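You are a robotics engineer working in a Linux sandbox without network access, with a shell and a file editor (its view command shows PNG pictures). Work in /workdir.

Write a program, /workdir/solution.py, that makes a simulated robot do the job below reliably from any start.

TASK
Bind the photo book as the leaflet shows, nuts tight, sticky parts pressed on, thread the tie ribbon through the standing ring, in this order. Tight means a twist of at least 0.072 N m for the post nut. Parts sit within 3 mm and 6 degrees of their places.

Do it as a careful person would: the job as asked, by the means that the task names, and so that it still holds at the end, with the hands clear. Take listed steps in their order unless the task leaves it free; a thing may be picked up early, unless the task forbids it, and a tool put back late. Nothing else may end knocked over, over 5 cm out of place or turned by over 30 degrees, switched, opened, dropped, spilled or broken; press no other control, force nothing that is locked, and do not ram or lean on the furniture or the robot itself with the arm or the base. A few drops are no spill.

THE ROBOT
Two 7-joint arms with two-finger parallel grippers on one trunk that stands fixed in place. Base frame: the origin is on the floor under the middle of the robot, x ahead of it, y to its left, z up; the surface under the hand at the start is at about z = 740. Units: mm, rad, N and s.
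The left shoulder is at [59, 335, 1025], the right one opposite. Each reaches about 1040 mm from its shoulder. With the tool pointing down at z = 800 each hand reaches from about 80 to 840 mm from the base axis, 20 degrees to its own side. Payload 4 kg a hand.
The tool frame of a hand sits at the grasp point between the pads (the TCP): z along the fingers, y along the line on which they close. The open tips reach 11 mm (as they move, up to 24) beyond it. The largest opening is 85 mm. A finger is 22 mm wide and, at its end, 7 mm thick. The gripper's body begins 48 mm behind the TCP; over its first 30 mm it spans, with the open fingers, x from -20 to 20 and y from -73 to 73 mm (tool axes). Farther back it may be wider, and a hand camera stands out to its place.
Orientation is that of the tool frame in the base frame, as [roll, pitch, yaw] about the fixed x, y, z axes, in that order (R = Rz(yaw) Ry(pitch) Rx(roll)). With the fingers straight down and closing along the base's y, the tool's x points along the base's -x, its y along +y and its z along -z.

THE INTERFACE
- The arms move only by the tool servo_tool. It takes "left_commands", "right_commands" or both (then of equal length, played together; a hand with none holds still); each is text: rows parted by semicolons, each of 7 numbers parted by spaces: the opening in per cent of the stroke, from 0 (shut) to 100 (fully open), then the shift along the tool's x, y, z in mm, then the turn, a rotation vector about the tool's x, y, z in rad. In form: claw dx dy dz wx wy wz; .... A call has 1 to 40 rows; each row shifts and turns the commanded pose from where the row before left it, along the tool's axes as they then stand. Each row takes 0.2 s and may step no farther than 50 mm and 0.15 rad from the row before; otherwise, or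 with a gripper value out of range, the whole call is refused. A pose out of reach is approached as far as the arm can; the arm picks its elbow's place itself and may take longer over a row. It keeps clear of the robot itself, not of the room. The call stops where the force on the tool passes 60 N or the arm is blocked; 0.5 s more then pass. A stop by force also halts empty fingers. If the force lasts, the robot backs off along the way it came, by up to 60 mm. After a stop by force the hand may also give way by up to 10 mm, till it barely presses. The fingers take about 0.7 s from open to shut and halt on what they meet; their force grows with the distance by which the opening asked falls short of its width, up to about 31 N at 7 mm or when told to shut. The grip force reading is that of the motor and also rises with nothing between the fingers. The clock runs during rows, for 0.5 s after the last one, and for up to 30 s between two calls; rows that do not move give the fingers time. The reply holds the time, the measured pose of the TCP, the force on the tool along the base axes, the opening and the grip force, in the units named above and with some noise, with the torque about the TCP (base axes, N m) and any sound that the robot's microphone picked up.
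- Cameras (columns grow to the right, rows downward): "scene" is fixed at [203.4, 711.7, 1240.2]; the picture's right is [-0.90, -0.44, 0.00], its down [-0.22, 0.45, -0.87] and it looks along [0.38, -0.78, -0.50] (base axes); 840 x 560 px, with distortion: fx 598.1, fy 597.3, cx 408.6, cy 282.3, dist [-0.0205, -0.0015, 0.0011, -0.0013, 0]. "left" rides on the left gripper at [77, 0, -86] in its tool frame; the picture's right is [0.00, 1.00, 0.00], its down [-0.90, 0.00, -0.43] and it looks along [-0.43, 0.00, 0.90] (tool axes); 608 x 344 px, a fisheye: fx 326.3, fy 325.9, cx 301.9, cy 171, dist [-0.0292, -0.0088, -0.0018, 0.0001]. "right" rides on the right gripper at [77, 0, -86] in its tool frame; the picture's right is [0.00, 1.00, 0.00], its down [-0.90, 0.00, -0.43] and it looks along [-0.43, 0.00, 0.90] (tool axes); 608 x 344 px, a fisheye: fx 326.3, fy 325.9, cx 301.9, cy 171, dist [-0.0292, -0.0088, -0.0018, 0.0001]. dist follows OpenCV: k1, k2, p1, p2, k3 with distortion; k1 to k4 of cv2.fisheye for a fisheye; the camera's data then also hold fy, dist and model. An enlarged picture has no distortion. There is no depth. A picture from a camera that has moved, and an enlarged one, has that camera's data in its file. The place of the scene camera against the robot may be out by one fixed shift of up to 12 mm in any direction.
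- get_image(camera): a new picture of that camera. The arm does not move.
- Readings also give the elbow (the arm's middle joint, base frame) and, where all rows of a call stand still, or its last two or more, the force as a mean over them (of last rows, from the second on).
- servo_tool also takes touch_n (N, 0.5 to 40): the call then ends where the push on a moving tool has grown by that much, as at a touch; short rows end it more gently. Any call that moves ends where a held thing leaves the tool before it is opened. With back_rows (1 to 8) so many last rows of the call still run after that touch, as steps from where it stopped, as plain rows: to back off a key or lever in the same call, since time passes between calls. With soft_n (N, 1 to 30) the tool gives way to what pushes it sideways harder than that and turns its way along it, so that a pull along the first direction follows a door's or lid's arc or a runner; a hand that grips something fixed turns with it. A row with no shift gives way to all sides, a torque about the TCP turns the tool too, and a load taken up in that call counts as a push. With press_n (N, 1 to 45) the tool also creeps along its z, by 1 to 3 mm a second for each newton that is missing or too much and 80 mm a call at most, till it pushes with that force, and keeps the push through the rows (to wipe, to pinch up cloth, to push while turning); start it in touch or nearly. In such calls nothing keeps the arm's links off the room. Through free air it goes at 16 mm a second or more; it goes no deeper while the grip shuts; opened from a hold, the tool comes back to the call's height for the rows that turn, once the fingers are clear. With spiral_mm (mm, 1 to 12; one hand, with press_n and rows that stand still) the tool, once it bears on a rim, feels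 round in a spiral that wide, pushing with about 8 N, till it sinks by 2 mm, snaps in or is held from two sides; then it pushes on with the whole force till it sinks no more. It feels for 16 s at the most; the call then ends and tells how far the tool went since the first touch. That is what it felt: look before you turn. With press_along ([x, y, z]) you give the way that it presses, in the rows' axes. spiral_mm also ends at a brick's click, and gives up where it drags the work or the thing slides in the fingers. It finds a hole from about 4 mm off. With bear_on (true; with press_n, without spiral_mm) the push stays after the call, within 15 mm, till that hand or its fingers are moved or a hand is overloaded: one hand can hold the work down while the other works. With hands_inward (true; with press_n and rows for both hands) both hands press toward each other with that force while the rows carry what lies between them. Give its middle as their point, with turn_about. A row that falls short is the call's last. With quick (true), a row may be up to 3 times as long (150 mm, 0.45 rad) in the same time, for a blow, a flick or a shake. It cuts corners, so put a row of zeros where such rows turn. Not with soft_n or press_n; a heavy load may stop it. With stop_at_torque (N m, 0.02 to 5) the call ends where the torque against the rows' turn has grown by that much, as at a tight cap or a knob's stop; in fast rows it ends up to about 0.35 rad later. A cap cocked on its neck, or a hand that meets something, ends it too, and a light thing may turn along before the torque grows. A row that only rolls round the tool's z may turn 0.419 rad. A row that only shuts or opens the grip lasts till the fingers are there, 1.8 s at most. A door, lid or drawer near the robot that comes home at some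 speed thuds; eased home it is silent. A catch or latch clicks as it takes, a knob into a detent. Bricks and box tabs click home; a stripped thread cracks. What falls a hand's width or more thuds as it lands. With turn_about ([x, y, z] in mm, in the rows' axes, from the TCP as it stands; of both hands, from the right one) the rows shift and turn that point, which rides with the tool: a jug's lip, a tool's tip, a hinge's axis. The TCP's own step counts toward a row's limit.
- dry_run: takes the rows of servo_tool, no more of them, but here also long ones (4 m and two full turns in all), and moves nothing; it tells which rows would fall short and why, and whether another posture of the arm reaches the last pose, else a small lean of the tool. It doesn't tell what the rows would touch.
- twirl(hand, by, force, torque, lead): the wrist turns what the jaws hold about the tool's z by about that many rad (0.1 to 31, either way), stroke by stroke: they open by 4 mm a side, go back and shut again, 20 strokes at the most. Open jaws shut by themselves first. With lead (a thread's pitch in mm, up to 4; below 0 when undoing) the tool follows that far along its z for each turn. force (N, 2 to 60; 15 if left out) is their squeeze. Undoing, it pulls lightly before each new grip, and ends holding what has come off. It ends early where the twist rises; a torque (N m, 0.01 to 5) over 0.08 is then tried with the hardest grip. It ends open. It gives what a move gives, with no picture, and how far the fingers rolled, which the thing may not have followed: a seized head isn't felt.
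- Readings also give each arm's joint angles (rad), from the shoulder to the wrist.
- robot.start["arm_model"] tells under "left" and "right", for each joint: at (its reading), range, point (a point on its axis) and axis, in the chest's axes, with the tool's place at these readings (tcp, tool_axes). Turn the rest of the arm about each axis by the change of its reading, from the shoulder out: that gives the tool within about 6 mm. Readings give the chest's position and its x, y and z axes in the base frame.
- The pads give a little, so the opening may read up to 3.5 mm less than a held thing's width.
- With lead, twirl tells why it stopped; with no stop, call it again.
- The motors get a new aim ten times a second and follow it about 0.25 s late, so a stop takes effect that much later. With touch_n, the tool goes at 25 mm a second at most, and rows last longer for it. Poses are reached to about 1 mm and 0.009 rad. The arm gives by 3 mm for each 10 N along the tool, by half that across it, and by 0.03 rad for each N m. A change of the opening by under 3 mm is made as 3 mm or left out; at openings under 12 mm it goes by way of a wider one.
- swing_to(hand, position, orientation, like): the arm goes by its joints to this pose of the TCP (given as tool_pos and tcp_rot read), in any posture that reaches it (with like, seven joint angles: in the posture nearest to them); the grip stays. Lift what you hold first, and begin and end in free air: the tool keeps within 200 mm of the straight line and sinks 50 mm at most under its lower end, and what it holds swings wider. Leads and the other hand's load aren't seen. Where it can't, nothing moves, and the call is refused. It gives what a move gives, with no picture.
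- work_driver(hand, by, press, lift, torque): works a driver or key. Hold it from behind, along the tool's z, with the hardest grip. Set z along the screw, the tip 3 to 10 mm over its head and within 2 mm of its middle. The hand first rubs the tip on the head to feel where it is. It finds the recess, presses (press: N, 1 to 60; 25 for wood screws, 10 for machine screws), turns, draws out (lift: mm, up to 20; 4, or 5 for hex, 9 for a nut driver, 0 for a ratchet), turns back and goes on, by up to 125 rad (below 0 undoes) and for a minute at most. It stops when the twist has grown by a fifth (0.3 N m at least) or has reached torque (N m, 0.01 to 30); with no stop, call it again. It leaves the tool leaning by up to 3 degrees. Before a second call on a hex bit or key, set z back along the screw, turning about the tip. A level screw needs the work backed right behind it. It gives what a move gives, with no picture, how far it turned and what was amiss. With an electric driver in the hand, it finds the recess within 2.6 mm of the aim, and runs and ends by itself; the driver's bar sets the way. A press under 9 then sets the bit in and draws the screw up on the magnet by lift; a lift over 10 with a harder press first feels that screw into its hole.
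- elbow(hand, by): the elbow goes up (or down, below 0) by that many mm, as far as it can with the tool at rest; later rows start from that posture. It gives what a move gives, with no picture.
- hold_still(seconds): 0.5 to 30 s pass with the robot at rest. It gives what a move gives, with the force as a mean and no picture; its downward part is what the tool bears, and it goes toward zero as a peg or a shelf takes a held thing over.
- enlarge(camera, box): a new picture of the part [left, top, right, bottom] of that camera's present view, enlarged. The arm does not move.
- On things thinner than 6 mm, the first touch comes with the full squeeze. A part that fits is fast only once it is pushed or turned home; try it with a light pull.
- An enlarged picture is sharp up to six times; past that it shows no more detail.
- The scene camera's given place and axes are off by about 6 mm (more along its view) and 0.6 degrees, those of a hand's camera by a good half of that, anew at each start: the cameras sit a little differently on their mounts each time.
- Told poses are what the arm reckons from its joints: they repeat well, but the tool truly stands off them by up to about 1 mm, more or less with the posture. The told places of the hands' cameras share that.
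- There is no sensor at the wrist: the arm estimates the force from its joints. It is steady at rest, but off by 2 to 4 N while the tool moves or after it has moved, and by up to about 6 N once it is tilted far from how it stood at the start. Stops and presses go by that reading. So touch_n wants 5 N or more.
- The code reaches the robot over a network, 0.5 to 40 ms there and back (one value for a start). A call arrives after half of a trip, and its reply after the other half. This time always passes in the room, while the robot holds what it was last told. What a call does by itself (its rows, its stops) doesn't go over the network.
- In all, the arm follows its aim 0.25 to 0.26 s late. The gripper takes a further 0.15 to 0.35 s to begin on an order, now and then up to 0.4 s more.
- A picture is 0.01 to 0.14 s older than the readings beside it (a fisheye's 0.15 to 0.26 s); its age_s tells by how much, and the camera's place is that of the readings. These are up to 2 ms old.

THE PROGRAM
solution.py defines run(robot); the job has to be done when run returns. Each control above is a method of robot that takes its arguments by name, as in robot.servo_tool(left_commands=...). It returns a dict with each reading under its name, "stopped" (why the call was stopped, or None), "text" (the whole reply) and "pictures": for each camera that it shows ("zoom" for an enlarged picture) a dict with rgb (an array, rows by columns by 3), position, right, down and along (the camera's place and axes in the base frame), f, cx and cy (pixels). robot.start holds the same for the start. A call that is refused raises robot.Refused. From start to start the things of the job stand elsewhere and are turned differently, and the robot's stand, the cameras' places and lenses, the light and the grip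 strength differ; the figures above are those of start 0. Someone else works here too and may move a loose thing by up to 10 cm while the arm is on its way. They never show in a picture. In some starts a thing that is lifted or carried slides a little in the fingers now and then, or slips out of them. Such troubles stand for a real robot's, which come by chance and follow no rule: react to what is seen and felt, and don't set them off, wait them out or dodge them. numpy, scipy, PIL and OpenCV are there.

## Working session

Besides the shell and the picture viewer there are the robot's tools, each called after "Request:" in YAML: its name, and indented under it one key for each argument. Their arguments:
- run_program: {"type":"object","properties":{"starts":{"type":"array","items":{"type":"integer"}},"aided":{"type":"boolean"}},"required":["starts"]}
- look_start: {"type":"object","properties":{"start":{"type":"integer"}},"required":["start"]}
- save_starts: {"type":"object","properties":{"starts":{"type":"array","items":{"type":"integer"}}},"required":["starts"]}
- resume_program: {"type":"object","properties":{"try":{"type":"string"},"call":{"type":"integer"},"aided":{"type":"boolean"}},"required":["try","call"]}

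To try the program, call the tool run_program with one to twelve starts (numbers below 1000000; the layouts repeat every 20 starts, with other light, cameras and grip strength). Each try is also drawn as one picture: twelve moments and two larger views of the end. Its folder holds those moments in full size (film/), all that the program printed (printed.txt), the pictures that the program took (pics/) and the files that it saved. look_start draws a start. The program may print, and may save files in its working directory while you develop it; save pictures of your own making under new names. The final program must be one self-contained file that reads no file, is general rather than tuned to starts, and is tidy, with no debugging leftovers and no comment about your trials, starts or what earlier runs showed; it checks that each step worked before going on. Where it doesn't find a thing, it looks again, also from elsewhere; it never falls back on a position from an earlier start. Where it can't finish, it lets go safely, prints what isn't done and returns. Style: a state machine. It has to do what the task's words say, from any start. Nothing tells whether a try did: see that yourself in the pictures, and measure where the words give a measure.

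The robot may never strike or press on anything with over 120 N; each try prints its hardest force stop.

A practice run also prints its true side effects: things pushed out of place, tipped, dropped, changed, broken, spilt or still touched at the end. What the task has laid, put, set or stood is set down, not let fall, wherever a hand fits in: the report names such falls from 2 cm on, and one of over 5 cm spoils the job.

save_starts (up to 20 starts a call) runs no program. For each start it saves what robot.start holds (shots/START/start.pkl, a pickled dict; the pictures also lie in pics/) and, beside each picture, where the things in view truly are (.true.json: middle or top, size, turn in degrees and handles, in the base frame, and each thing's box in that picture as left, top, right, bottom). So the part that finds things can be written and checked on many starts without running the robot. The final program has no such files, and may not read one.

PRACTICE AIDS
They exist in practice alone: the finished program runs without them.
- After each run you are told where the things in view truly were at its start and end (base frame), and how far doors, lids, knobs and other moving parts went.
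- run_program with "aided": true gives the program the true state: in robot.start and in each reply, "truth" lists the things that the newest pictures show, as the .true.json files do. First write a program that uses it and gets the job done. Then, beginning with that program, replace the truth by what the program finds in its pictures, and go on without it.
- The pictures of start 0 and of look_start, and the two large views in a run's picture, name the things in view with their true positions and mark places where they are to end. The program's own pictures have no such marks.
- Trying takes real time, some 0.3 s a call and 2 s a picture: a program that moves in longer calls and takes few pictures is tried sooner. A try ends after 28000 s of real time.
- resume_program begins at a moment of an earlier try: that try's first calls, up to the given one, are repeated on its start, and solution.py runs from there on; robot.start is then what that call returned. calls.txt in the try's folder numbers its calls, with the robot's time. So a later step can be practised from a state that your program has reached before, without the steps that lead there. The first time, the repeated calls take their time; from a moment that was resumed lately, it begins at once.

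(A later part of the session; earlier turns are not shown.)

```bash
cd /workdir && wc -l src/*.py && cat b.sh && cat dev/x6.py && cat dev/h.py
```

```text
  126 src/a_geometry.py
  339 src/b_robot.py
  319 src/c_measure.py
  275 src/d_parts.py
  257 src/e_hand.py
  161 src/e_ribbon.py
  572 src/f_job.py
 2049 total
#!/bin/bash
# b.sh [STOP_STATE|-] [RUN SNAP [extra.py]] : dev build
cd /workdir; cat src/*.py dev/h.py > solution.py
[ -n "$1" ] && [ "$1" != - ] && echo "STOP_AT = '$1'" >> solution.py
[ -n "$2" ] && python - "$2" "$3" <<'P'
import sys,glob,pickle,base64
d=sorted(glob.glob(f"/workdir/runs/{sys.argv[1]}*"))[0]; s=pickle.load(open(d+"/snaps.pkl",'rb'))[int(sys.argv[2])]
open('/workdir/solution.py','a').write("RESUME = %r\n"%base64.b64encode(pickle.dumps(s))); print("resume",d.split('/')[-1],s[0],"call",s[1])
P
[ -n "$4" ] && cat "$4" >> solution.py
python -m py_compile solution.py
# short job: ring on the back cover, then the ribbon
def _park_ring(self):
    self.ring = self.upend(RING, RING_SPOT, True); return State.BACK_COVER
def _press_cover(self):
    self.front = raised(self.book(self.right), -1.5); return State.RING
Job.park_ring, Job.press_cover = _park_ring, _press_cover


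# ================= dev harness
import sys, pickle, time, base64, traceback
np.set_printoptions(precision=2, suppress=True, linewidth=200)
LOG, SNAPS, CALLS = [], [], [0]
STOP_AT, RESUME = None, None
def who(n=2):
    f, names = sys._getframe(n), []
    while f and len(names) < 6:
        if f.f_code.co_name in ("step", "_step", "run"): break
        if not f.f_code.co_name.startswith(("<", "_")): names.append(f.f_code.co_name)
        f = f.f_back
    return [x for x in names if x not in ("watch", "look_down", "look_round", "look")]
def show(p): return "None" if p is None else "%s rpy %s" % (place(p).round(1), np.degrees(Rotation.from_matrix(p[:3, :3]).as_euler("xyz")).round(1))
def state(a, what=""):
    r = a.link.readings
    print("   ", what, a.side, "t", r["time_s"], time.strftime("%H:%M:%S"), place(a.pose), "F", a.reading("force"), "w", a.width, "g", a.reading("gripper_force"))
_look = Arm.look
def look(self, point, radius, tag=""):
    v = _look(self, point, radius)
    LOG.append(dict(jpg=cv2.imencode(".jpg", v.rgb.astype(np.uint8)[..., ::-1], [cv2.IMWRITE_JPEG_QUALITY, 97, cv2.IMWRITE_JPEG_SAMPLING_FACTOR, cv2.IMWRITE_JPEG_SAMPLING_FACTOR_444])[1], f=v.told_focus, cx=v.centre[0], cy=v.centre[1], position=v.told[:3, 3], right=v.told[:3, 0], down=v.told[:3, 1], along=v.told[:3, 2],
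                    cam=self.side, tag=tag or (who() + [""])[0], mount=self.mount, zoom=self.zoom, width=self.width, point=np.array(point), radius=radius, grey=self.grey, tool=self.pose, marks=[], fits=[], state=CURRENT[0]))
    v.log, v.index = LOG[-1], len(LOG) - 1
    return v
Arm.look = look
CURRENT = [""]
_fit = fit_edges
def fit_edges(views, edges, pose, *a, **k):
    p, s = _fit(views, edges, pose, *a, **k)
    for v in views:
        v.log["marks"].append(v.project(apply(p, (edges(apply(inverse(p), v.eye)) if callable(edges) else edges)[:, :3]))); v.log["fits"].append((pose, p, s))
    print("    fit", [v.index for v in views], "/".join(who()[:2]), "%.2f" % s, show(p), "| moved", show(inverse(pose) @ p))
    return p, s
_body = fit_body
def fit_body(views, tint, body, guesses, *a):
    t = time.time(); p, s = _body(views, tint, body, guesses, *a)
    for v in views: v.log["marks"].append(v.project(apply(p, body))); v.log["fits"].append((guesses[0], p, s))
    print("    body", [v.index for v in views], "/".join(who()[:2]), "%.2f" % s, show(p), "tilt %.0f" % np.degrees(tilt(p)), "%.1fs" % (time.time() - t))
    return p, s
_hind = hindrances
def hindrances(sighting, grips, missed):
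    t = time.time(); s = _hind(sighting, grips, missed)
    if len(sighting.views) > 1: print("    hind", [v.index for v in sighting.views], "best", s.argmin(), np.sort(s)[:6].round(1), "%.1fs" % (time.time() - t))
    return s
_offset = offset
def offset(goal, pose):
    print("    off", show(inverse(goal) @ pose)); return _offset(goal, pose)
_call = Link.call
def call(self, control, **k):
    CALLS[0] += 1
    r = _call(self, control, **k)
    side = "left" if "left_commands" in k or k.get("hand") == "left" else "right"
    if r.get("stopped"):
        print("    STOP", "/".join(who()[:4]), "touch" if "changed by as much" in r["stopped"] else r["stopped"][:150], r.get(side + "_tool_pos"), r.get(side + "_force"))
    if control == "twirl": print("    twirl", r["fingers rolled"], r.get(side + "_tool_pos"), r.get(side + "_force"), r.get(side + "_torque"), r.get(side + "_gripper_width"))
    for l in r.get("text", "").split("\n"):
        if "out of reach" in l: print("    SHORT", "/".join(who()[:4]), l[:250])
        if "sound" in l or "heard" in l or "microphone" in l: print("    SOUND", "/".join(who()[:4]), l[:200])
    return r
Link.call = call
def traced(cls, name):
    f = getattr(cls, name)
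    def _g(self, *a, **k):
        try: return f(self, *a, **k)
        finally: state(self, name)
    setattr(cls, name, _g)
for _n in ("jaws", "push"): traced(Hand, _n)
_onr = on_ribbon
def on_ribbon(views, frame, points):
    p = _onr(views, frame, points)
    for v in views: v.log["marks"].append(v.project(apply(frame, p[::max(1, len(p) // 150)]))); v.log["frame"] = frame
    print("    ribbon", [v.index for v in views], "/".join(who()[:2]), len(p), *((p.min(0), p.max(0)) if len(p) else ()))
    return p
_ends = ribbon_ends
def ribbon_ends(view):
    e = _ends(view); print("    ends", view.index, [show(x) for x in e])
    view.log["marks"].append(view.project(np.array([apply(x, (d, 0, 0)) for x in e for d in (0, 10, 22)]).reshape(-1, 3))); return e
_over = Threading.hand_over
def hand_over(self, lean, end):
    print("    over lean %.0f" % np.degrees(lean), end, "corner", self.corner()); return _over(self, lean, end)
Threading.hand_over = hand_over
def freeze(job):
    names = {v: k for k, v in globals().items() if isinstance(v, Part)}; names.update({p: i for i, p in enumerate(PAGES)})
    d = {k: v for k, v in vars(job).items() if k not in ("left", "right", "hands", "active", "left_at")}
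    d["left_at"] = {names[k]: v for k, v in job.left_at.items()}; d["active"] = job.active and job.active.side
    d["H"] = [{k: (names[v] if k == "part" and v is not None else v) for k, v in vars(h).items() if k not in ("link", "chain", "overview")} for h in job.hands]
    return pickle.dumps(d)
def thaw(job, blob):
    d = pickle.loads(blob); part = lambda k: PAGES[k] if isinstance(k, int) else globals()[k]
    for h, hd in zip(job.hands, d.pop("H")):
        vars(h).update(hd); h.part = None if h.part is None else part(h.part)
    vars(job).update(d); job.left_at = {part(k): v for k, v in d["left_at"].items()}; job.active = d["active"] and getattr(job, d["active"])
def experiment(job, st): return st
def run(robot):
    sys.stdout = open("out.txt", "w"); model = robot.start.get("arm_model")
    global RESUME
    RESUME = RESUME if robot.start['time_s'] > 0 else None
    try:
        if RESUME:
            name, CALLS[0], blob, model = pickle.loads(base64.b64decode(RESUME)); robot.start["arm_model"] = model
        job, st = Job(robot), State.FIND_JIG
        if RESUME: thaw(job, blob); st = experiment(job, State[name])
        while st not in (State.DONE, State.GIVEN_UP):
            CURRENT[0] = st.name; SNAPS.append((st.name, CALLS[0], freeze(job), model))
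            print("==", len(SNAPS) - 1, st.name, "call", CALLS[0], "t", job.left.link.readings["time_s"], "pic", len(LOG), "laid", job.laid, "fail", job.failures, time.strftime("%H:%M:%S")); sys.stdout.flush()
            if st.name == STOP_AT: break
            st = job.step(st)
        print("END", st.name); job.finish()
    except Exception:
        traceback.print_exc(file=sys.stdout)
    finally:
        pickle.dump(LOG, open("log.pkl", "wb")); pickle.dump(SNAPS, open("snaps.pkl", "wb")); sys.stdout.flush()
```

```bash
cd /workdir && cat src/e_ribbon.py
```

```text
# ---------------------------------------------------------------- the ribbon

RIBBON = Tint((-0.3, 0.06), (-9.0, -0.3))
FREE_END = 22.0
PAD_HALF_WIDTH = 11.0
PICKING_LEANS = np.radians([18, 20, 22])
GIVING_LEANS = np.radians(np.arange(-12, 11))
LEAN_BETWEEN_HANDS = math.radians(42)


def corner_at(point, lean):
    """The tool pose with the lowest corner of the shut pads at a point, and the camera on the -x side."""
    return pinch(point, 0, 0, lean) @ shift(PAD_HALF_WIDTH, 0, 0)


def ribbon_ends(view):
    """Where a ribbon that lies on the table can be taken near an end, with x pointing to that end."""
    points = grid_on(level(*view.middle[:2], TABLE), 1.1 * view.radius, 0.7)
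    points = points[view.sample(points, solid(view, RIBBON, 1, 1.5)) > 0.5]
    ends = []
    for point in points[::3]:
        close = points[np.linalg.norm(points - point, axis=1) < 10]
        lopsided = np.linalg.norm(point - close.mean(0))
        if lopsided > 3.8 and 50 < len(close) < 130:
            ends.append((lopsided, point))
    grips = []
    for _, end in sorted(ends, key=lambda pair: -pair[0]):
        distances = np.linalg.norm(points - end, axis=1)
        stretch = points[abs(distances - FREE_END) < 2]
        if len(stretch) < 15 or np.ptp(stretch, axis=0).max() > 9 or not view.shows(2 * end - stretch.mean(0)):
            continue
        way = points[distances < 6].mean(0) - stretch.mean(0)
        if all(gap(place(grip), stretch.mean(0)) > 10 for grip in grips):
            grips.append(level(*stretch.mean(0), math.atan2(way[1], way[0])))
    return grips


def on_ribbon(views, frame, points):
    """Those of the points of a frame that lie on the ribbon in all views."""
    for view in views:
        pixels_per_mm = view.focus / np.linalg.norm(view.middle - view.eye)
        mask = cv2.dilate(view.mask(RIBBON), disc(1.6 * pixels_per_mm))
        points = points[ndimage.map_coordinates(mask, view.project(apply(frame, points)).T[::-1], order=0) > 0.5]
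    return points


class Threading:
    """One hand pushes the ribbon's end through the hoop from behind, and the other draws it on.

    Places are given in the hoop's frame, whose x points to the robot. The taker leans back so far
    that its camera looks through the hoop.
    """

    def __init__(self, giver, taker, hoop):
        self.giver, self.taker, self.hoop = giver, taker, hoop
        self.source = None
        self.leans = [lean for lean in GIVING_LEANS if giver.chain.reach(self.giving((-30, 0, 8), lean)) < UTMOST_REACH]
        if not self.leans:
            raise Trouble("the standing ring is out of reach")

    def giving(self, point, lean):
        return self.hoop @ corner_at(point, lean)

    def taking(self, point, lean=math.radians(45)):
        return self.hoop @ pinch(point, math.pi, 0, -lean)

    def corner(self):
        return apply(inverse(self.hoop) @ self.giver.pose, (-PAD_HALF_WIDTH, 0, tip_reach(0)))

    def survey(self, sides):
        """The points of the ribbon's free end, as the taker sees it from several sides."""
        taker, corner, views = self.taker, self.corner(), []
        for aside in sides:
            taker.move(self.taking((45, -taker.sign * aside, 40)))
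            taker.wait()
            views.append(taker.look(apply(self.hoop, corner + (12, 0, -5)), 32))
        cone = lattice(np.arange(3, 40, 0.5), span(14, 0.5), np.arange(-28, 16, 0.5))
        cone = cone[(abs(cone[:, 1]) < 3 + 0.5 * cone[:, 0]) & (cone[:, 2] > -5 - 1.5 * cone[:, 0])]
        return on_ribbon(views, self.hoop, corner + cone)

    def pick(self, end):
        """Pinches the ribbon off the table, and lifts it to behind the hoop."""
        giver = self.giver
        grips = (end @ corner_at((0, 0, 0), lean) for lean in PICKING_LEANS)
        target = next((grip for grip in grips if giver.chain.reach(grip) < UTMOST_REACH and giver.can_work(grip)), None)
        if target is None:
            raise Trouble("the ribbon's end lies out of reach")
        giver.opening = 15
        giver.travel(raised(target, 20))
        giver.approach(target, (10, 6, 4))
        if giver.lower(raised(target, -8), 5) or giver.pose[2, 3] > target[2, 3] + 4:
            raise Trouble("the fingers do not touch the table at the ribbon")
        giver.wait(4, press_n=8)
        giver.opening = 0
        giver.wait(8, press_n=8)
        giver.forget_aim()
        self.source = target
        giver.go(raised(target, 25), pace=5)
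        self.taker.opening = 0
        self.taker.travel(self.taking((70, 0, 40)))
        behind = self.giving((-45, 0, 15), min(self.leans, key=lambda lean: abs(lean - 0.12)))
        giver.move(giver.overhead(giver.pose, behind[2, 3]), giver.overhead(behind, 0), pace=12)

    def insert(self):
        """Levels the free end and pushes it through the hoop. Tells the giver's lean and where the end shows."""
        giver, corner = self.giver, self.corner()
        points = self.survey((-50, 45, 130))
        lengths = np.linalg.norm(points - corner, axis=1)
        if len(points) < 200 or lengths.min() > 8 or not 16 < np.percentile(lengths, 98) < 36:
            raise Trouble("no free end of the right length shows at the fingers")
        root, tip = points[lengths < lengths.min() + 4].mean(0), points[lengths > np.percentile(lengths, 98) - 2].mean(0)
        tool = inverse(self.hoop) @ giver.pose
        wanted = math.asin(-tool[0, 2]) + math.asin(unit(tip - root)[2])
        lean = min(self.leans, key=lambda choice: abs(choice - wanted))
        root, tip = apply(corner_at((0, 0, 0), lean) @ inverse(tool), (root, tip))
        ahead, home = np.array([-6, 0, 0]) - tip, np.array([-4.5, -root[1], 0.5 - root[2]])
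        giver.move(self.giving(ahead - (6, 0, 0), lean), pace=6)
        giver.move(self.giving(ahead, lean), pace=2)
        if not giver.go(self.giving(ahead + (8, 0, 0), lean), self.giving(home, lean), pace=2, touch_n=6):
            raise Trouble("the fingers meet something behind the standing ring")
        points = self.survey((130, 45, -50))
        through = points[(points[:, 0] > 11) & (points[:, 0] < 16)]
        if len(through) < 30:
            raise Trouble("the ribbon's end has not come through the standing ring")
        return lean, through.mean(0)

    def hand_over(self, lean, end):
        giver, taker = self.giver, self.taker
        lean = max(lean, 0) + LEAN_BETWEEN_HANDS
        tips = np.array([10, np.clip(end[1], -3, 3), np.clip(end[2] - 1, -1, 8)])
        taker.opening = 22
        taker.move(self.taking(tips + (30, 0, 6), lean), pace=20)
        taker.move(self.taking(tips + (12, 0, 1), lean), pace=5)
        if not taker.go(self.taking(tips, lean), pace=2, touch_n=7):
            raise Trouble("the fingers meet something before the standing ring")
        taker.jaws(0)
        if taker.width > 1.2:
            raise Trouble("the fingers have shut on the standing ring")
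        giver.jaws(18)
        self.source = None
        giver.move(shift(*(-8 * self.hoop[:3, 0] + 12 * UP)) @ giver.pose, giver.overhead(giver.pose), pace=10)
        return lean

    def draw(self, lean, floor):
        """Draws half of the ribbon through, and lays its end down on a floor in front."""
        taker, depth = self.taker, floor - self.hoop[2, 3]
        taker.move(self.taking((45, 0, 3), lean), pace=4)
        taker.move(self.taking((90, 0, 0), lean / 2), self.taking((125, 0, -15), 0), self.taking((118, 0, depth + 5), 0), pace=6)
        taker.release(16)

    def break_off(self):
        """Takes the taker away, and has the giver lay down what it holds."""
        giver, taker = self.giver, self.taker
        if self.source is not None or taker.opening < FULL_OPENING:
            taker.jaws(22)
            taker.go(shift(*(35 * self.hoop[:3, 0] + 25 * UP)) @ taker.pose, pace=8)
        if self.source is not None:
            giver.go(shift(*(-35 * self.hoop[:3, 0])) @ giver.pose, pace=5)
            beyond = giver.overhead(shift(*(40 * self.source[:3, 0] + 45 * UP)) @ self.source, 0)
            giver.go(giver.overhead(beyond, giver.pose[2, 3]), beyond, raised(self.source, 3), pace=10)
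            giver.release(16)
```

```bash
cd /workdir && cat src/f_job.py
```

```text
# ---------------------------------------------------------------- the job

SHEETS = [sheet for leaf in PAGES for sheet in (leaf, SPACER)] + [FRONT_COVER]
FLOORS = np.cumsum([BACK_COVER.thickness] + [sheet.thickness for sheet in SHEETS])
STACK_TOP = FLOORS[-1]
THREAD_PITCH = 0.8
NUT_TORQUE = 0.1
ATTEMPTS = 5
BOTH_WAYS = (0, math.pi)

GREEN_TAG_SEAT = shift(45.5, 0, -1.35)
HEART_SEAT = shift(-11, 0, 3)
WHITE_TAG_SEAT = shift(45, 0, 3)
RING_SEAT = shift(34, 0, 4.5)

COVER_SPOT = shift(-35, -110, JIG_FLOOR)
RING_SPOT = shift(42, -103, JIG_FLOOR)
NUT_SPOTS = [shift(80, -128, JIG_FLOOR), shift(80, -82, JIG_FLOOR)]


class State(enum.Enum):
    FIND_JIG = "finding the jig"
    CALIBRATE = "measuring the cameras"
    PARK_COVER = "laying out the back cover"
    PARK_RING = "laying out the standing ring"
    PARK_NUT = "laying out the nuts"
    GREEN_TAG = "laying the green tag in the jig"
    BACK_COVER = "laying the back cover in the jig"
    PRESS_COVER = "pressing the back cover on the green tag"
    SHEET = "stacking the pages, the spacers and the front cover"
    SQUARE = "squaring the stack"
    SET_NUT = "setting the nuts on the posts"
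    TIGHTEN_NUT = "tightening the nuts"
    HEART = "sticking on the heart"
    WHITE_TAG = "sticking on the white tag"
    RING = "sticking on the standing ring"
    RIBBON = "threading the ribbon"
    DONE = "done"
    GIVEN_UP = "given up"


def offset(goal, pose):
    """How far a pose is off its goal: sideways, in height, in heading and in tilt (degrees)."""
    miss = inverse(goal) @ pose
    return np.array([gap(place(miss), (0, 0)), abs(miss[2, 3]), *np.degrees([abs(heading(miss)), tilt(miss)])])


class Job:
    """The steps of the leaflet. Each state's method checks its work and returns the next state."""

    def __init__(self, robot):
        link = Link(robot)
        self.left, self.right = self.hands = Hand(link, "left"), Hand(link, "right")
        self.active = None
        self.jig = self.cover = self.front = self.ring = self.home = None
        self.nuts = [None] * len(POSTS)
        self.books, self.left_at, self.emptied, self.faults = {}, {}, [], []
        self.laid = self.tight = self.failures = 0
        self.nut_height = POST_TOP

    # ------------------------------------------------------------ finding and taking

    def rest(self, hand):
        y = hand.sign * 335 if self.jig is None else self.jig[1, 3] + hand.sign * 380
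        hand.travel(level(390, y, 940, hand.sign * QUARTER) @ FINGERS_DOWN)

    def use(self, hand):
        """Hands the table over to one arm."""
        if self.active is not hand:
            self.rest(self.left if hand is self.right else self.right)
            self.active = hand
        return hand

    def nearer_hand(self, point):
        return min(self.hands, key=lambda hand: gap(hand.chain.shoulder, point))

    def board(self, hand):
        """The middle of the board on a hand's side of the jig."""
        return apply(self.jig, (-244 * hand.sign, -83, 756.5 - JIG_HEIGHT))

    def is_loose(self, part, pose):
        """Whether a thing at a pose is not the other kit's, not the ribbon and not one that is known."""
        x, y, _ = local = apply(inverse(self.jig), place(pose))
        if part.tint is BRASS:
            known = [place(thing) for thing in (*self.nuts, self.ring) if thing is not None] + list(apply(self.jig, POSTS))
            return not (y > 70 and (x > 250 or abs(x) < 60)) and all(gap(spot, place(pose)) > 13 for spot in known)
        return not (y > 70 and x > 250) and (part is not SPACER or gap(local, POSTS.mean(0)) > 6)

    def spots(self, part, view):
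        """Where a wide view shows a part, on the boards and the table or on the book."""
        top = JIG_HEIGHT + FLOORS[min(self.laid, len(SHEETS))]

        def over_book(pose):
            return (abs(apply(inverse(self.jig), view.on_plane(view.project(place(pose)), top))[:2]) < (80, 45)).all()

        found = [pose for pose in part.spot(part, view, RACK - 2) if not over_book(pose)]
        if self.failures and view.shows(place(self.jig)):
            found += [pose for pose in part.spot(part, view, top) if over_book(pose)]
        return sorted((pose for pose in found if self.is_loose(part, pose)), key=lambda pose: gap(place(pose), place(self.jig)))

    def guesses(self, hand, part):
        """Where a part may be: where it was left or seen before, and then what ever wider looking about shows."""
        if part in self.left_at:
            yield self.left_at.pop(part)
        if hand.overview is not None and part.body is None and not self.failures:
            yield from [pose for pose in self.spots(part, hand.overview)
                        if all(gap(place(pose), spot) > 15 for spot in self.emptied)][:1]
        for out, ahead, yaw in ((25, 0, 90), (-150, 20, 90), (0, 25, 0), (100, -50, 135), (100, 60, 45),
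                                (-230, 0, 45), (-100, -130, 90), (-100, 130, 135)):
            try:
                view = hand.watch(self.board(hand) + (ahead, hand.sign * out, 0), 210, 370, hand.sign * math.radians(yaw))
            except OutOfSight:
                continue
            hand.overview = view if out == 25 else hand.overview
            yield from self.spots(part, view)[:3]

    def find(self, hand, part):
        self.use(hand)
        refuted = []
        for guess in self.guesses(hand, part):
            if sum(gap(place(guess), spot) < 10 for spot in refuted) > 1:
                continue
            try:
                sighting = hand.inspect(part, guess, self.failures > 0)
            except OutOfSight:
                sighting = None
            if sighting is not None:
                return sighting
            refuted.append(place(guess))
        raise Trouble(f"the {part.name} is not to be seen")

    def pick_up(self, hand, part, goal, yaws, known=None):
        """Takes a flat part by its first hold. If that is barred, the part is first put back by another."""
        make_grip = hand.shallow_grip if part is HEART else hand.level_grip
        for _ in range(3):
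            sighting = self.find(hand, part) if known is None else Sighting(part, known, [])
            if len(sighting.views) == 1:
                self.home = sighting.pose
                self.emptied.append(place(self.home))
            home = self.jig @ COVER_SPOT if self.home is None else self.home
            usual = make_grip(sighting, part.holds[0], goal, yaws)
            others = [make_grip(sighting, hold, home, BOTH_WAYS) for hold in part.holds[1:] if len(sighting.views) > 1]
            grips = [usual] * (usual is not None) + [grip._replace(drawback=0.8) for grip in others if grip is not None]
            if not grips:
                raise Trouble(f"the {part.name} lies out of reach")
            grip = grips[hindrances(sighting, grips, hand.missed).argmin()]
            self.left_at[part] = sighting.pose
            hand.take(sighting, grip)
            if grip is usual:
                return
            hand.set_down(hand.aim_for(home))
            self.left_at[part] = home
        raise Trouble(f"the {part.name} cannot be taken as it has to be")

    def stands_at(self, pose, spot):
        return pose is not None and tilt(pose) < 0.2 and np.linalg.norm(place(pose) - place(self.jig @ spot)) < 9

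    def upend(self, part, spot, needed_now):
        """Takes a nut or the ring as it lies, stands it on the jig's base, and returns its pose.

        One that stands wedged in on the bare board stays there until it is needed.
        """
        hand = self.right
        sighting = self.find(hand, part)
        if self.stands_at(sighting.pose, spot):
            return levelled(sighting.pose)
        grips = upending_grips(part, sighting.pose)
        scores = hindrances(sighting, grips, hand.missed)
        if not needed_now and sighting.pose[2, 3] < BOARD + 2 and tilt(sighting.pose) < 0.2 and scores.min() > 1:
            return sighting.pose
        scores += [0.05 * (sighting.pose @ grip.pose)[:3, 0] @ self.jig[:3, 0] for grip in grips]
        grip = next((grips[k] for k in scores.argsort() if hand.suits(sighting.pose @ grips[k].pose)), None)
        if grip is None:
            raise Trouble(f"the {part.name} lies out of reach")
        self.left_at[part] = sighting.pose
        hand.take(sighting, grip)
        hand.stand_up(self.jig @ spot)
        self.left_at[part] = self.jig @ spot
        sighting = hand.inspect(part, self.jig @ spot)
        if sighting is None or not self.stands_at(sighting.pose, spot):
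            raise Trouble(f"the {part.name} does not stand")
        return levelled(sighting.pose)

    # ------------------------------------------------------------ laying and checking

    def measure_jig(self, hand):
        view = hand.look_down(place(self.jig @ JIG_BASE), 150, 300)
        pose = clearest([view], JIG_EDGES, variations(self.jig, x=span(12, 1.5), y=span(12, 1.5), yaw=span(0.06, 0.015)), 1.5)
        pose, _ = fit_edges([view], JIG_EDGES, pose, LYING, (3, 2))
        pose, share = fit_edges([view], JIG_EDGES, pose, leeway(2, 2, 1, 0, 0, 1), (1.5, 1.5))
        if share < 0.6:
            raise Trouble("the jig does not show clearly")
        self.jig = level(*place(pose)[:2], JIG_HEIGHT, heading(pose))

    def measure_laid(self, hand, part, goal):
        """The pose of a flat part that should lie at a goal, or None if it does not show there."""
        view = hand.look_down(apply(goal, (0, 0, part.thickness)), part.radius + 5)
        guess = clearest([view], part.edges, variations(goal, x=span(4, 1), y=span(4, 1), yaw=span(0.1, 0.025)), 0.7)
        pose, share = fit_edges([view], part.edges, guess, leeway(3, 3, 2, 2, 2, 3), (2, 1, 1, 1))
        return pose if share > 0.5 and (part.spot is not spot_sheets or shows_sheet(part, view, pose)) else None

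    def in_place(self, hand, part, goal, limits):
        """The pose of a flat part if it lies at a goal within limits, or else None."""
        pose = self.measure_laid(self.use(hand), part, goal)
        if pose is not None and (offset(goal, pose) > limits).any():
            self.left_at[part] = pose
            return None
        return pose

    def lay(self, hand, part, goal, limits, put):
        """Has a flat part put at a goal, unless a try before has left it there, and returns its pose."""
        pose = self.in_place(hand, part, goal, limits) if self.failures else None
        if pose is None:
            put(self.use(hand), part, goal)
            pose = self.in_place(hand, part, goal, limits)
        if pose is None:
            raise Trouble(f"the {part.name} does not lie in its place")
        return pose

    def book(self, hand):
        """The back cover's pose as one hand measures it."""
        if hand.side not in self.books:
            cover = self.measure_laid(self.use(hand), BACK_COVER, self.jig)
            if cover is None:
                raise Trouble("the back cover does not show in the jig")
            self.books[hand.side] = levelled(cover)
        return self.books[hand.side]

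    def onto_posts(self, hand, seat, posts, floor, depth):
        """Lowers the held part over posts; tells how far it went down on them."""
        for _ in range(3):
            beside = self.book(hand) @ shift(28, 0, POST_TOP + 6) @ seat
            hand.carry(hand.eased(hand.aim_for(beside), place(beside), reach=UTMOST_REACH - 5))
            view = hand.look(apply(self.book(hand), posts.mean(0) + (14, 0, POST_TOP + 3)), 48)
            hand.regauge(view)
            book = measure_posts(view, self.book(hand), posts, floor + 1)
            if book is None:
                raise Trouble("the posts do not show")
            over = raised(book, POST_TOP) @ seat
            target = hand.eased(hand.aim_for(over), place(over), reach=UTMOST_REACH)
            hand.approach(target, (6, 4.5, 3, 1.5))
            hand.lower(raised(target, -depth), 5)
            hand.check_hold()
            sunk = target[2, 3] - hand.pose[2, 3] + JIG_HEIGHT - book[2, 3]
            if sunk > 1.4:
                self.books[hand.side] = book
                return sunk
            hand.move(raised(target, 6), pace=5)
        raise Trouble(f"the {hand.part.name} does not go onto the posts")

    def put_aside(self, hand, part, goal):
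        self.pick_up(hand, part, goal, BOTH_WAYS)
        hand.set_down(hand.aim_for(goal))

    def put_in_recess(self, hand, part, goal):
        self.pick_up(hand, part, goal, BOTH_WAYS)
        hand.carry(hand.aim_for(raised(goal, 16)))
        hand.regauge()
        target = hand.aim_for(goal)
        hand.approach(target, (14, 10, 7, 4))
        hand.lower(raised(target, 0.2))
        hand.go(*(hand.aim_for(goal @ shift(0, way, 0)) for way in (0.8, 0.8, -0.8, -0.8, 0)), pace=1)
        hand.release(6)

    def put_between_guides(self, hand, part, goal):
        self.pick_up(hand, part, goal, BOTH_WAYS[::-1], None if self.failures else self.cover)
        hand.carry(hand.aim_for(raised(goal, 20)))
        hand.regauge()
        target = hand.aim_for(goal)
        hand.approach(target, (18, 16, 14, 12))
        if not hand.lower(raised(target, 2.5), 8) and hand.pose[2, 3] > target[2, 3] + 4:
            raise Trouble("the back cover does not go between the guides")
        hand.release(12)

    def put_on_posts(self, hand, part, goal):
        floor, seat = FLOORS[self.laid], shift(POSTS[0, 0] - part.holes, 0, 0)
        self.pick_up(hand, part, raised(goal, POST_TOP + 6 - floor), BOTH_WAYS[::-1] if part.holes else BOTH_WAYS)
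        self.onto_posts(hand, seat, POSTS, floor, 5)
        lowest = 12 + 12 * math.sin(math.pi - tilt(hand.pose))
        hand.go(hand.aim_for(raised(self.book(hand), max(floor + 3, lowest)) @ seat), pace=3, touch_n=8)
        hand.release(8)

    def put_on_cover(self, hand, part, goal):
        self.pick_up(hand, part, goal, BOTH_WAYS)
        hand.carry(hand.eased(hand.aim_for(raised(goal, 16)), place(goal)))
        hand.regauge()
        target = hand.eased(hand.aim_for(goal), place(goal))
        hand.approach(target, (10, 7, 5, 3))
        hand.check_hold()
        hand.lower(raised(target, 0.5), 5)
        hand.release(6)

    def stick_on(self, part, seat, glue):
        """Lays a flat sticky part on the front cover and presses on it above its glue."""
        hand, goal = self.right, self.front_cover() @ seat
        pose = self.lay(hand, part, goal, (2.2, 2, 4.5, 5), self.put_on_cover)
        hand.press(apply(pose, (*glue, part.thickness)), heading(goal))
        if self.in_place(hand, part, goal, (3, 2, 6, 5)) is None:
            self.faults.append(f"the {part.name} has shifted under the press")

    def front_cover(self):
        """The front cover's pose as the right hand measures it."""
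        if self.front is None:
            hand = self.use(self.right)
            pose = self.in_place(hand, FRONT_COVER, raised(self.book(hand), FLOORS[-2]), (5, 2.5, 5, 3))
            if pose is None:
                raise Trouble("the front cover does not show on the book")
            self.front = levelled(pose)
        return self.front

    def nut_on_post(self, hand, post):
        """Whether a nut shows on a post; its height there is noted."""
        guess = raised(post, STACK_TOP + 2)
        pose = upright_nut(hand.look_round(NUT.middle(guess), NUT.radius + 10), guess)
        if pose is not None:
            self.nut_height, self.nuts[self.tight] = pose[2, 3] - post[2, 3], pose
        return pose is not None

    def ribbon_end(self, hand):
        """Where to take the ribbon: at the free end behind the jig that points most nearly to the robot."""
        for x, y, yaw in ((0, 135, 180), (0, 200, 150), (-90, 140, 120), (90, 140, 180), (0, 110, 90)):
            try:
                view = hand.watch(apply(self.jig, (x, y, TABLE - JIG_HEIGHT)), 100, 250, hand.sign * math.radians(yaw))
            except OutOfSight:
                continue
            ends = [end for end in ribbon_ends(view) if (inverse(self.jig) @ end)[1, 3] > 85]
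            if ends:
                return min(ends, key=lambda end: 100 * end[0, 0] + gap(place(end), hand.chain.shoulder))
        raise Trouble("no end of the ribbon is to be seen")

    def is_threaded(self, hand, hoop):
        """Whether the ribbon shows low in the hoop, just behind it, and well in front of it."""
        views = [self.use(hand).watch(apply(hoop, (20, 0, -10)), 60, 230, hand.sign * yaw, math.radians(55)) for yaw in (0.1, 1.0)]
        inside = np.arange(-10, 1, 0.5)
        blocks = [lattice(x + span(2, 0.5), span(6, 0.5), inside) for x in (-8, 8)] + [lattice(50 + span(4, 1), span(30, 1), np.arange(-84, 0))]
        return all(len(on_ribbon(views, hoop, block)) > 20 for block in blocks)

    # ------------------------------------------------------------ the states

    def find_jig(self):
        hand = self.use(self.left)
        for x, y, yaw in ((540, 10, 90), (480, -20, 45), (620, -20, 0), (540, 90, 0), (540, -90, 60)):
            view = hand.watch(np.array([x, y, JIG_HEIGHT + JIG_FLOOR]), 260, 450, math.radians(yaw))
            hand.grey = table_grey([view])
            self.jig = spot_jig(view)
            if self.jig is not None:
                self.right.wall = self.jig[1, 3] - 600
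                return State.CALIBRATE
        raise Trouble("the jig is not to be seen")

    def calibrate(self):
        for hand in self.hands:
            self.use(hand)
            middle = self.board(hand)
            views = [hand.watch(middle, 170, distance, hand.sign * math.radians(yaw + 15 * self.failures), math.radians(slope))
                     for yaw, slope, distance in ((0, 65, 330), (45, 80, 260), (90, 65, 260), (90, 90, 330), (135, 70, 260), (180, 80, 260))]
            hand.grey = table_grey(views)
            calibrate(hand, views, middle)
        self.measure_jig(self.right)
        return State.PARK_COVER

    def park_cover(self):
        self.cover = self.lay(self.right, BACK_COVER, self.jig @ COVER_SPOT, (6, 3, 8, 5), self.put_aside)
        return State.PARK_RING

    def park_ring(self):
        self.ring = self.upend(RING, RING_SPOT, False)
        return State.PARK_NUT

    def park_nut(self):
        slot = sum(nut is not None for nut in self.nuts)
        self.nuts[slot] = self.upend(NUT, NUT_SPOTS[slot], False)
        return State.PARK_NUT if slot + 1 < len(POSTS) else State.GREEN_TAG

    def green_tag(self):
        self.measure_jig(self.use(self.right))
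        self.right.overview = None
        self.lay(self.right, GREEN_TAG, self.jig @ GREEN_TAG_SEAT, (2.3, 2, 3.5, 3), self.put_in_recess)
        return State.BACK_COVER

    def back_cover(self):
        self.measure_jig(self.use(self.right))
        self.left_at.setdefault(BACK_COVER, self.cover)
        self.lay(self.right, BACK_COVER, self.jig, (2, 3.5, 2, 4), self.put_between_guides)
        return State.PRESS_COVER

    def press_cover(self):
        hand = self.use(self.right)
        hand.press(apply(self.jig, (30, 0, BACK_COVER.thickness)), heading(self.jig), 25)
        self.book(self.right)
        self.book(self.left)
        return State.SHEET

    def sheet(self):
        part = SHEETS[self.laid]
        hand = self.right if part is SPACER else self.left
        goal = self.book(hand) @ shift(POSTS[0, 0] - part.holes, 0, FLOORS[self.laid])
        self.lay(hand, part, goal, (2.5, 2.5, 4.5, 4), self.put_on_posts)
        self.laid += 1
        return State.SHEET if self.laid < len(SHEETS) else State.SQUARE

    def square(self):
        hand = self.use(self.nearer_hand(place(self.jig)))
        book = self.book(hand)
        grips = (book @ pinch((24, 0, 11), yaw, 58, lean) for lean in LEANS for yaw in BOTH_WAYS[::-hand.sign])
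        target = next((grip for grip in grips if hand.suits(grip)), None)
        if target is None:
            raise Trouble("the stack is out of reach")
        hand.opening = 74
        hand.travel(raised(target, HOVER))
        hand.approach(target, (HOVER - 2, HOVER - 4, HOVER - 6))
        if not hand.go(target, pace=3, touch_n=9):
            raise Trouble("the fingers do not pass the stack")
        hand.jaws(54)
        hand.release(14)
        if self.in_place(hand, FRONT_COVER, raised(book, FLOORS[-2]), (2, 2.5, 2.5, 3)) is None:
            raise Trouble("the stack is not square")
        return State.SET_NUT if self.tight < len(POSTS) else State.HEART

    def set_nut(self):
        slot = self.tight
        hand = self.nearer_hand(apply(self.jig, POSTS[slot]))
        if self.failures and self.nut_on_post(self.use(hand), self.book(hand) @ shift(*POSTS[slot])):
            return State.TIGHTEN_NUT
        pose, self.nuts[slot] = self.nuts[slot], None
        if not self.stands_at(pose, NUT_SPOTS[slot]):
            if pose is not None:
                self.left_at[NUT] = pose
            pose = self.upend(NUT, NUT_SPOTS[slot], True)
        self.left_at[NUT] = level(*place(pose)[:2], JIG_HEIGHT + JIG_FLOOR, heading(self.jig))
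        hold = NUT.holds[0]
        grip = Grip(pinch(hold.point, math.pi if hand is self.left else 0, hold.width), hold.width, 10)
        self.use(hand).take(Sighting(NUT, self.left_at[NUT], []), grip)
        self.nut_height = POST_TOP - self.onto_posts(hand, shift(*POSTS[slot]), POSTS[slot:], STACK_TOP, 6)
        return State.TIGHTEN_NUT

    def tighten_nut(self):
        hand, width = self.active, NUT.holds[0].width
        post = levelled(self.book(hand) @ shift(*POSTS[self.tight]))
        hand.part = None
        for _ in range(9):
            if hand.width > width + 2:
                hand.opening = width + 8
                far = np.linalg.norm(place(hand.pose) - place(post)) > 75
                yaw = hand.sign * QUARTER if far else heading(hand.pose @ inverse(FINGERS_DOWN))
                tips = apply(post, (0, 0, max(self.nut_height, STACK_TOP) + 2.5))
                target = hand.eased(pinch(tips, yaw, width), tips, reach=UTMOST_REACH)
                if far:
                    hand.travel(raised(target, HOVER))
                hand.go(target, pace=2, touch_n=9)
            reply = hand.link.call("twirl", hand=hand.side, by=7.5, lead=THREAD_PITCH, torque=NUT_TORQUE)
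            hand.forget_aim()
            self.nut_height -= THREAD_PITCH * reply["fingers rolled"] / (2 * math.pi)
            tight = "torque asked for" in (reply["stopped"] or "")
            if tight:
                break
        hand.opening = width + 8
        hand.withdraw()
        if not self.nut_on_post(hand, post):
            if self.failures:
                return State.SET_NUT
            raise Trouble("the nut does not show on its post")
        if not tight or self.nut_height > STACK_TOP + 1.5:
            raise Trouble("the nut is not tight")
        self.tight += 1
        return State.SET_NUT if self.tight < len(POSTS) else State.HEART

    def heart(self):
        self.stick_on(HEART, HEART_SEAT, (0, 2))
        return State.WHITE_TAG

    def white_tag(self):
        self.stick_on(WHITE_TAG, WHITE_TAG_SEAT, (-13, 0))
        return State.RING

    def ring_on(self):
        hand, goal = self.use(self.right), self.front_cover() @ RING_SEAT
        pose, self.ring = self.ring, None
        if not self.stands_at(pose, RING_SPOT):
            if pose is not None:
                self.left_at[RING] = pose
            pose = self.upend(RING, RING_SPOT, True)
        self.left_at[RING] = level(*place(pose), heading(goal) + wrap(heading(pose) - heading(goal), math.pi))
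        sighting = Sighting(RING, self.left_at[RING], [])
        grip = hand.shallow_grip(sighting, RING.holds[0], goal, BOTH_WAYS)
        if grip is None:
            raise Trouble("the standing ring lies out of reach")
        hand.take(sighting, grip)
        target = hand.eased(hand.aim_for(goal), place(goal))
        hand.carry(raised(target, 16))
        hand.approach(target, (10, 7, 5, 3))
        hand.check_hold()
        hand.push(22)
        self.left_at[RING] = goal
        hand.release(14)
        sighting = hand.inspect(RING, goal)
        if sighting is None:
            raise Trouble("the standing ring does not show in its place")
        pose = level(*place(sighting.pose)[:2], goal[2, 3], heading(goal) + wrap(heading(sighting.pose) - heading(goal), math.pi))
        if (offset(goal, pose) > (2.6, 2, 5.5, 5)).any():
            raise Trouble("the standing ring has stuck beside its place")
        self.ring = pose
        return State.RIBBON

    def ribbon(self):
        hoop = self.ring @ level(0, 0, HOOP_HEIGHT, -QUARTER)
        giver = self.use(self.nearer_hand(place(hoop)))
        taker = self.left if giver is self.right else self.right
        if self.failures and self.is_threaded(giver, hoop):
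            return State.DONE
        threading = Threading(giver, taker, hoop)
        try:
            threading.pick(self.ribbon_end(giver))
            lean = threading.hand_over(*threading.insert())
            self.use(taker)
            threading.draw(lean, JIG_HEIGHT + JIG_FLOOR)
        except Trouble:
            threading.break_off()
            self.rest(taker)
            raise
        if not self.is_threaded(taker, hoop):
            raise Trouble("the ribbon does not run through the standing ring")
        return State.DONE

    # ------------------------------------------------------------ the machine

    def step(self, state):
        """Works one state, and after a trouble tries it again a few times."""
        methods = {State.FIND_JIG: self.find_jig, State.CALIBRATE: self.calibrate, State.PARK_COVER: self.park_cover,
                   State.PARK_RING: self.park_ring, State.PARK_NUT: self.park_nut, State.GREEN_TAG: self.green_tag,
                   State.BACK_COVER: self.back_cover, State.PRESS_COVER: self.press_cover, State.SHEET: self.sheet,
                   State.SQUARE: self.square, State.SET_NUT: self.set_nut, State.TIGHTEN_NUT: self.tighten_nut,
                   State.HEART: self.heart, State.WHITE_TAG: self.white_tag, State.RING: self.ring_on,
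                   State.RIBBON: self.ribbon}
        try:
            following = methods[state]()
        except Trouble as trouble:
            print(f"While {state.value}: {trouble}.")
            self.failures += 1
            self.recover()
            return state if self.failures < ATTEMPTS else State.GIVEN_UP
        self.failures, self.home = 0, None
        self.left_at.clear()
        return following

    def recover(self):
        try:
            self.active.let_go()
        except Trouble as trouble:
            print(f"While letting go: {trouble}.")

    def finish(self):
        for hand in self.hands:
            try:
                hand.opening = FULL_OPENING
                self.rest(hand)
            except Trouble as trouble:
                print(f"While clearing the hands: {trouble}.")


def run(robot):
    job, state = Job(robot), State.FIND_JIG
    while state not in (State.DONE, State.GIVEN_UP):
        last, state = state, job.step(state)
    job.finish()
    if state is State.GIVEN_UP:
        steps = list(State)
        job.faults += [step.value for step in steps[steps.index(last):steps.index(State.DONE)]]
    if job.faults:
        print("Not done as asked:", "; ".join(job.faults))
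    else:
        print("The photo book is bound and the ribbon is threaded.")
```

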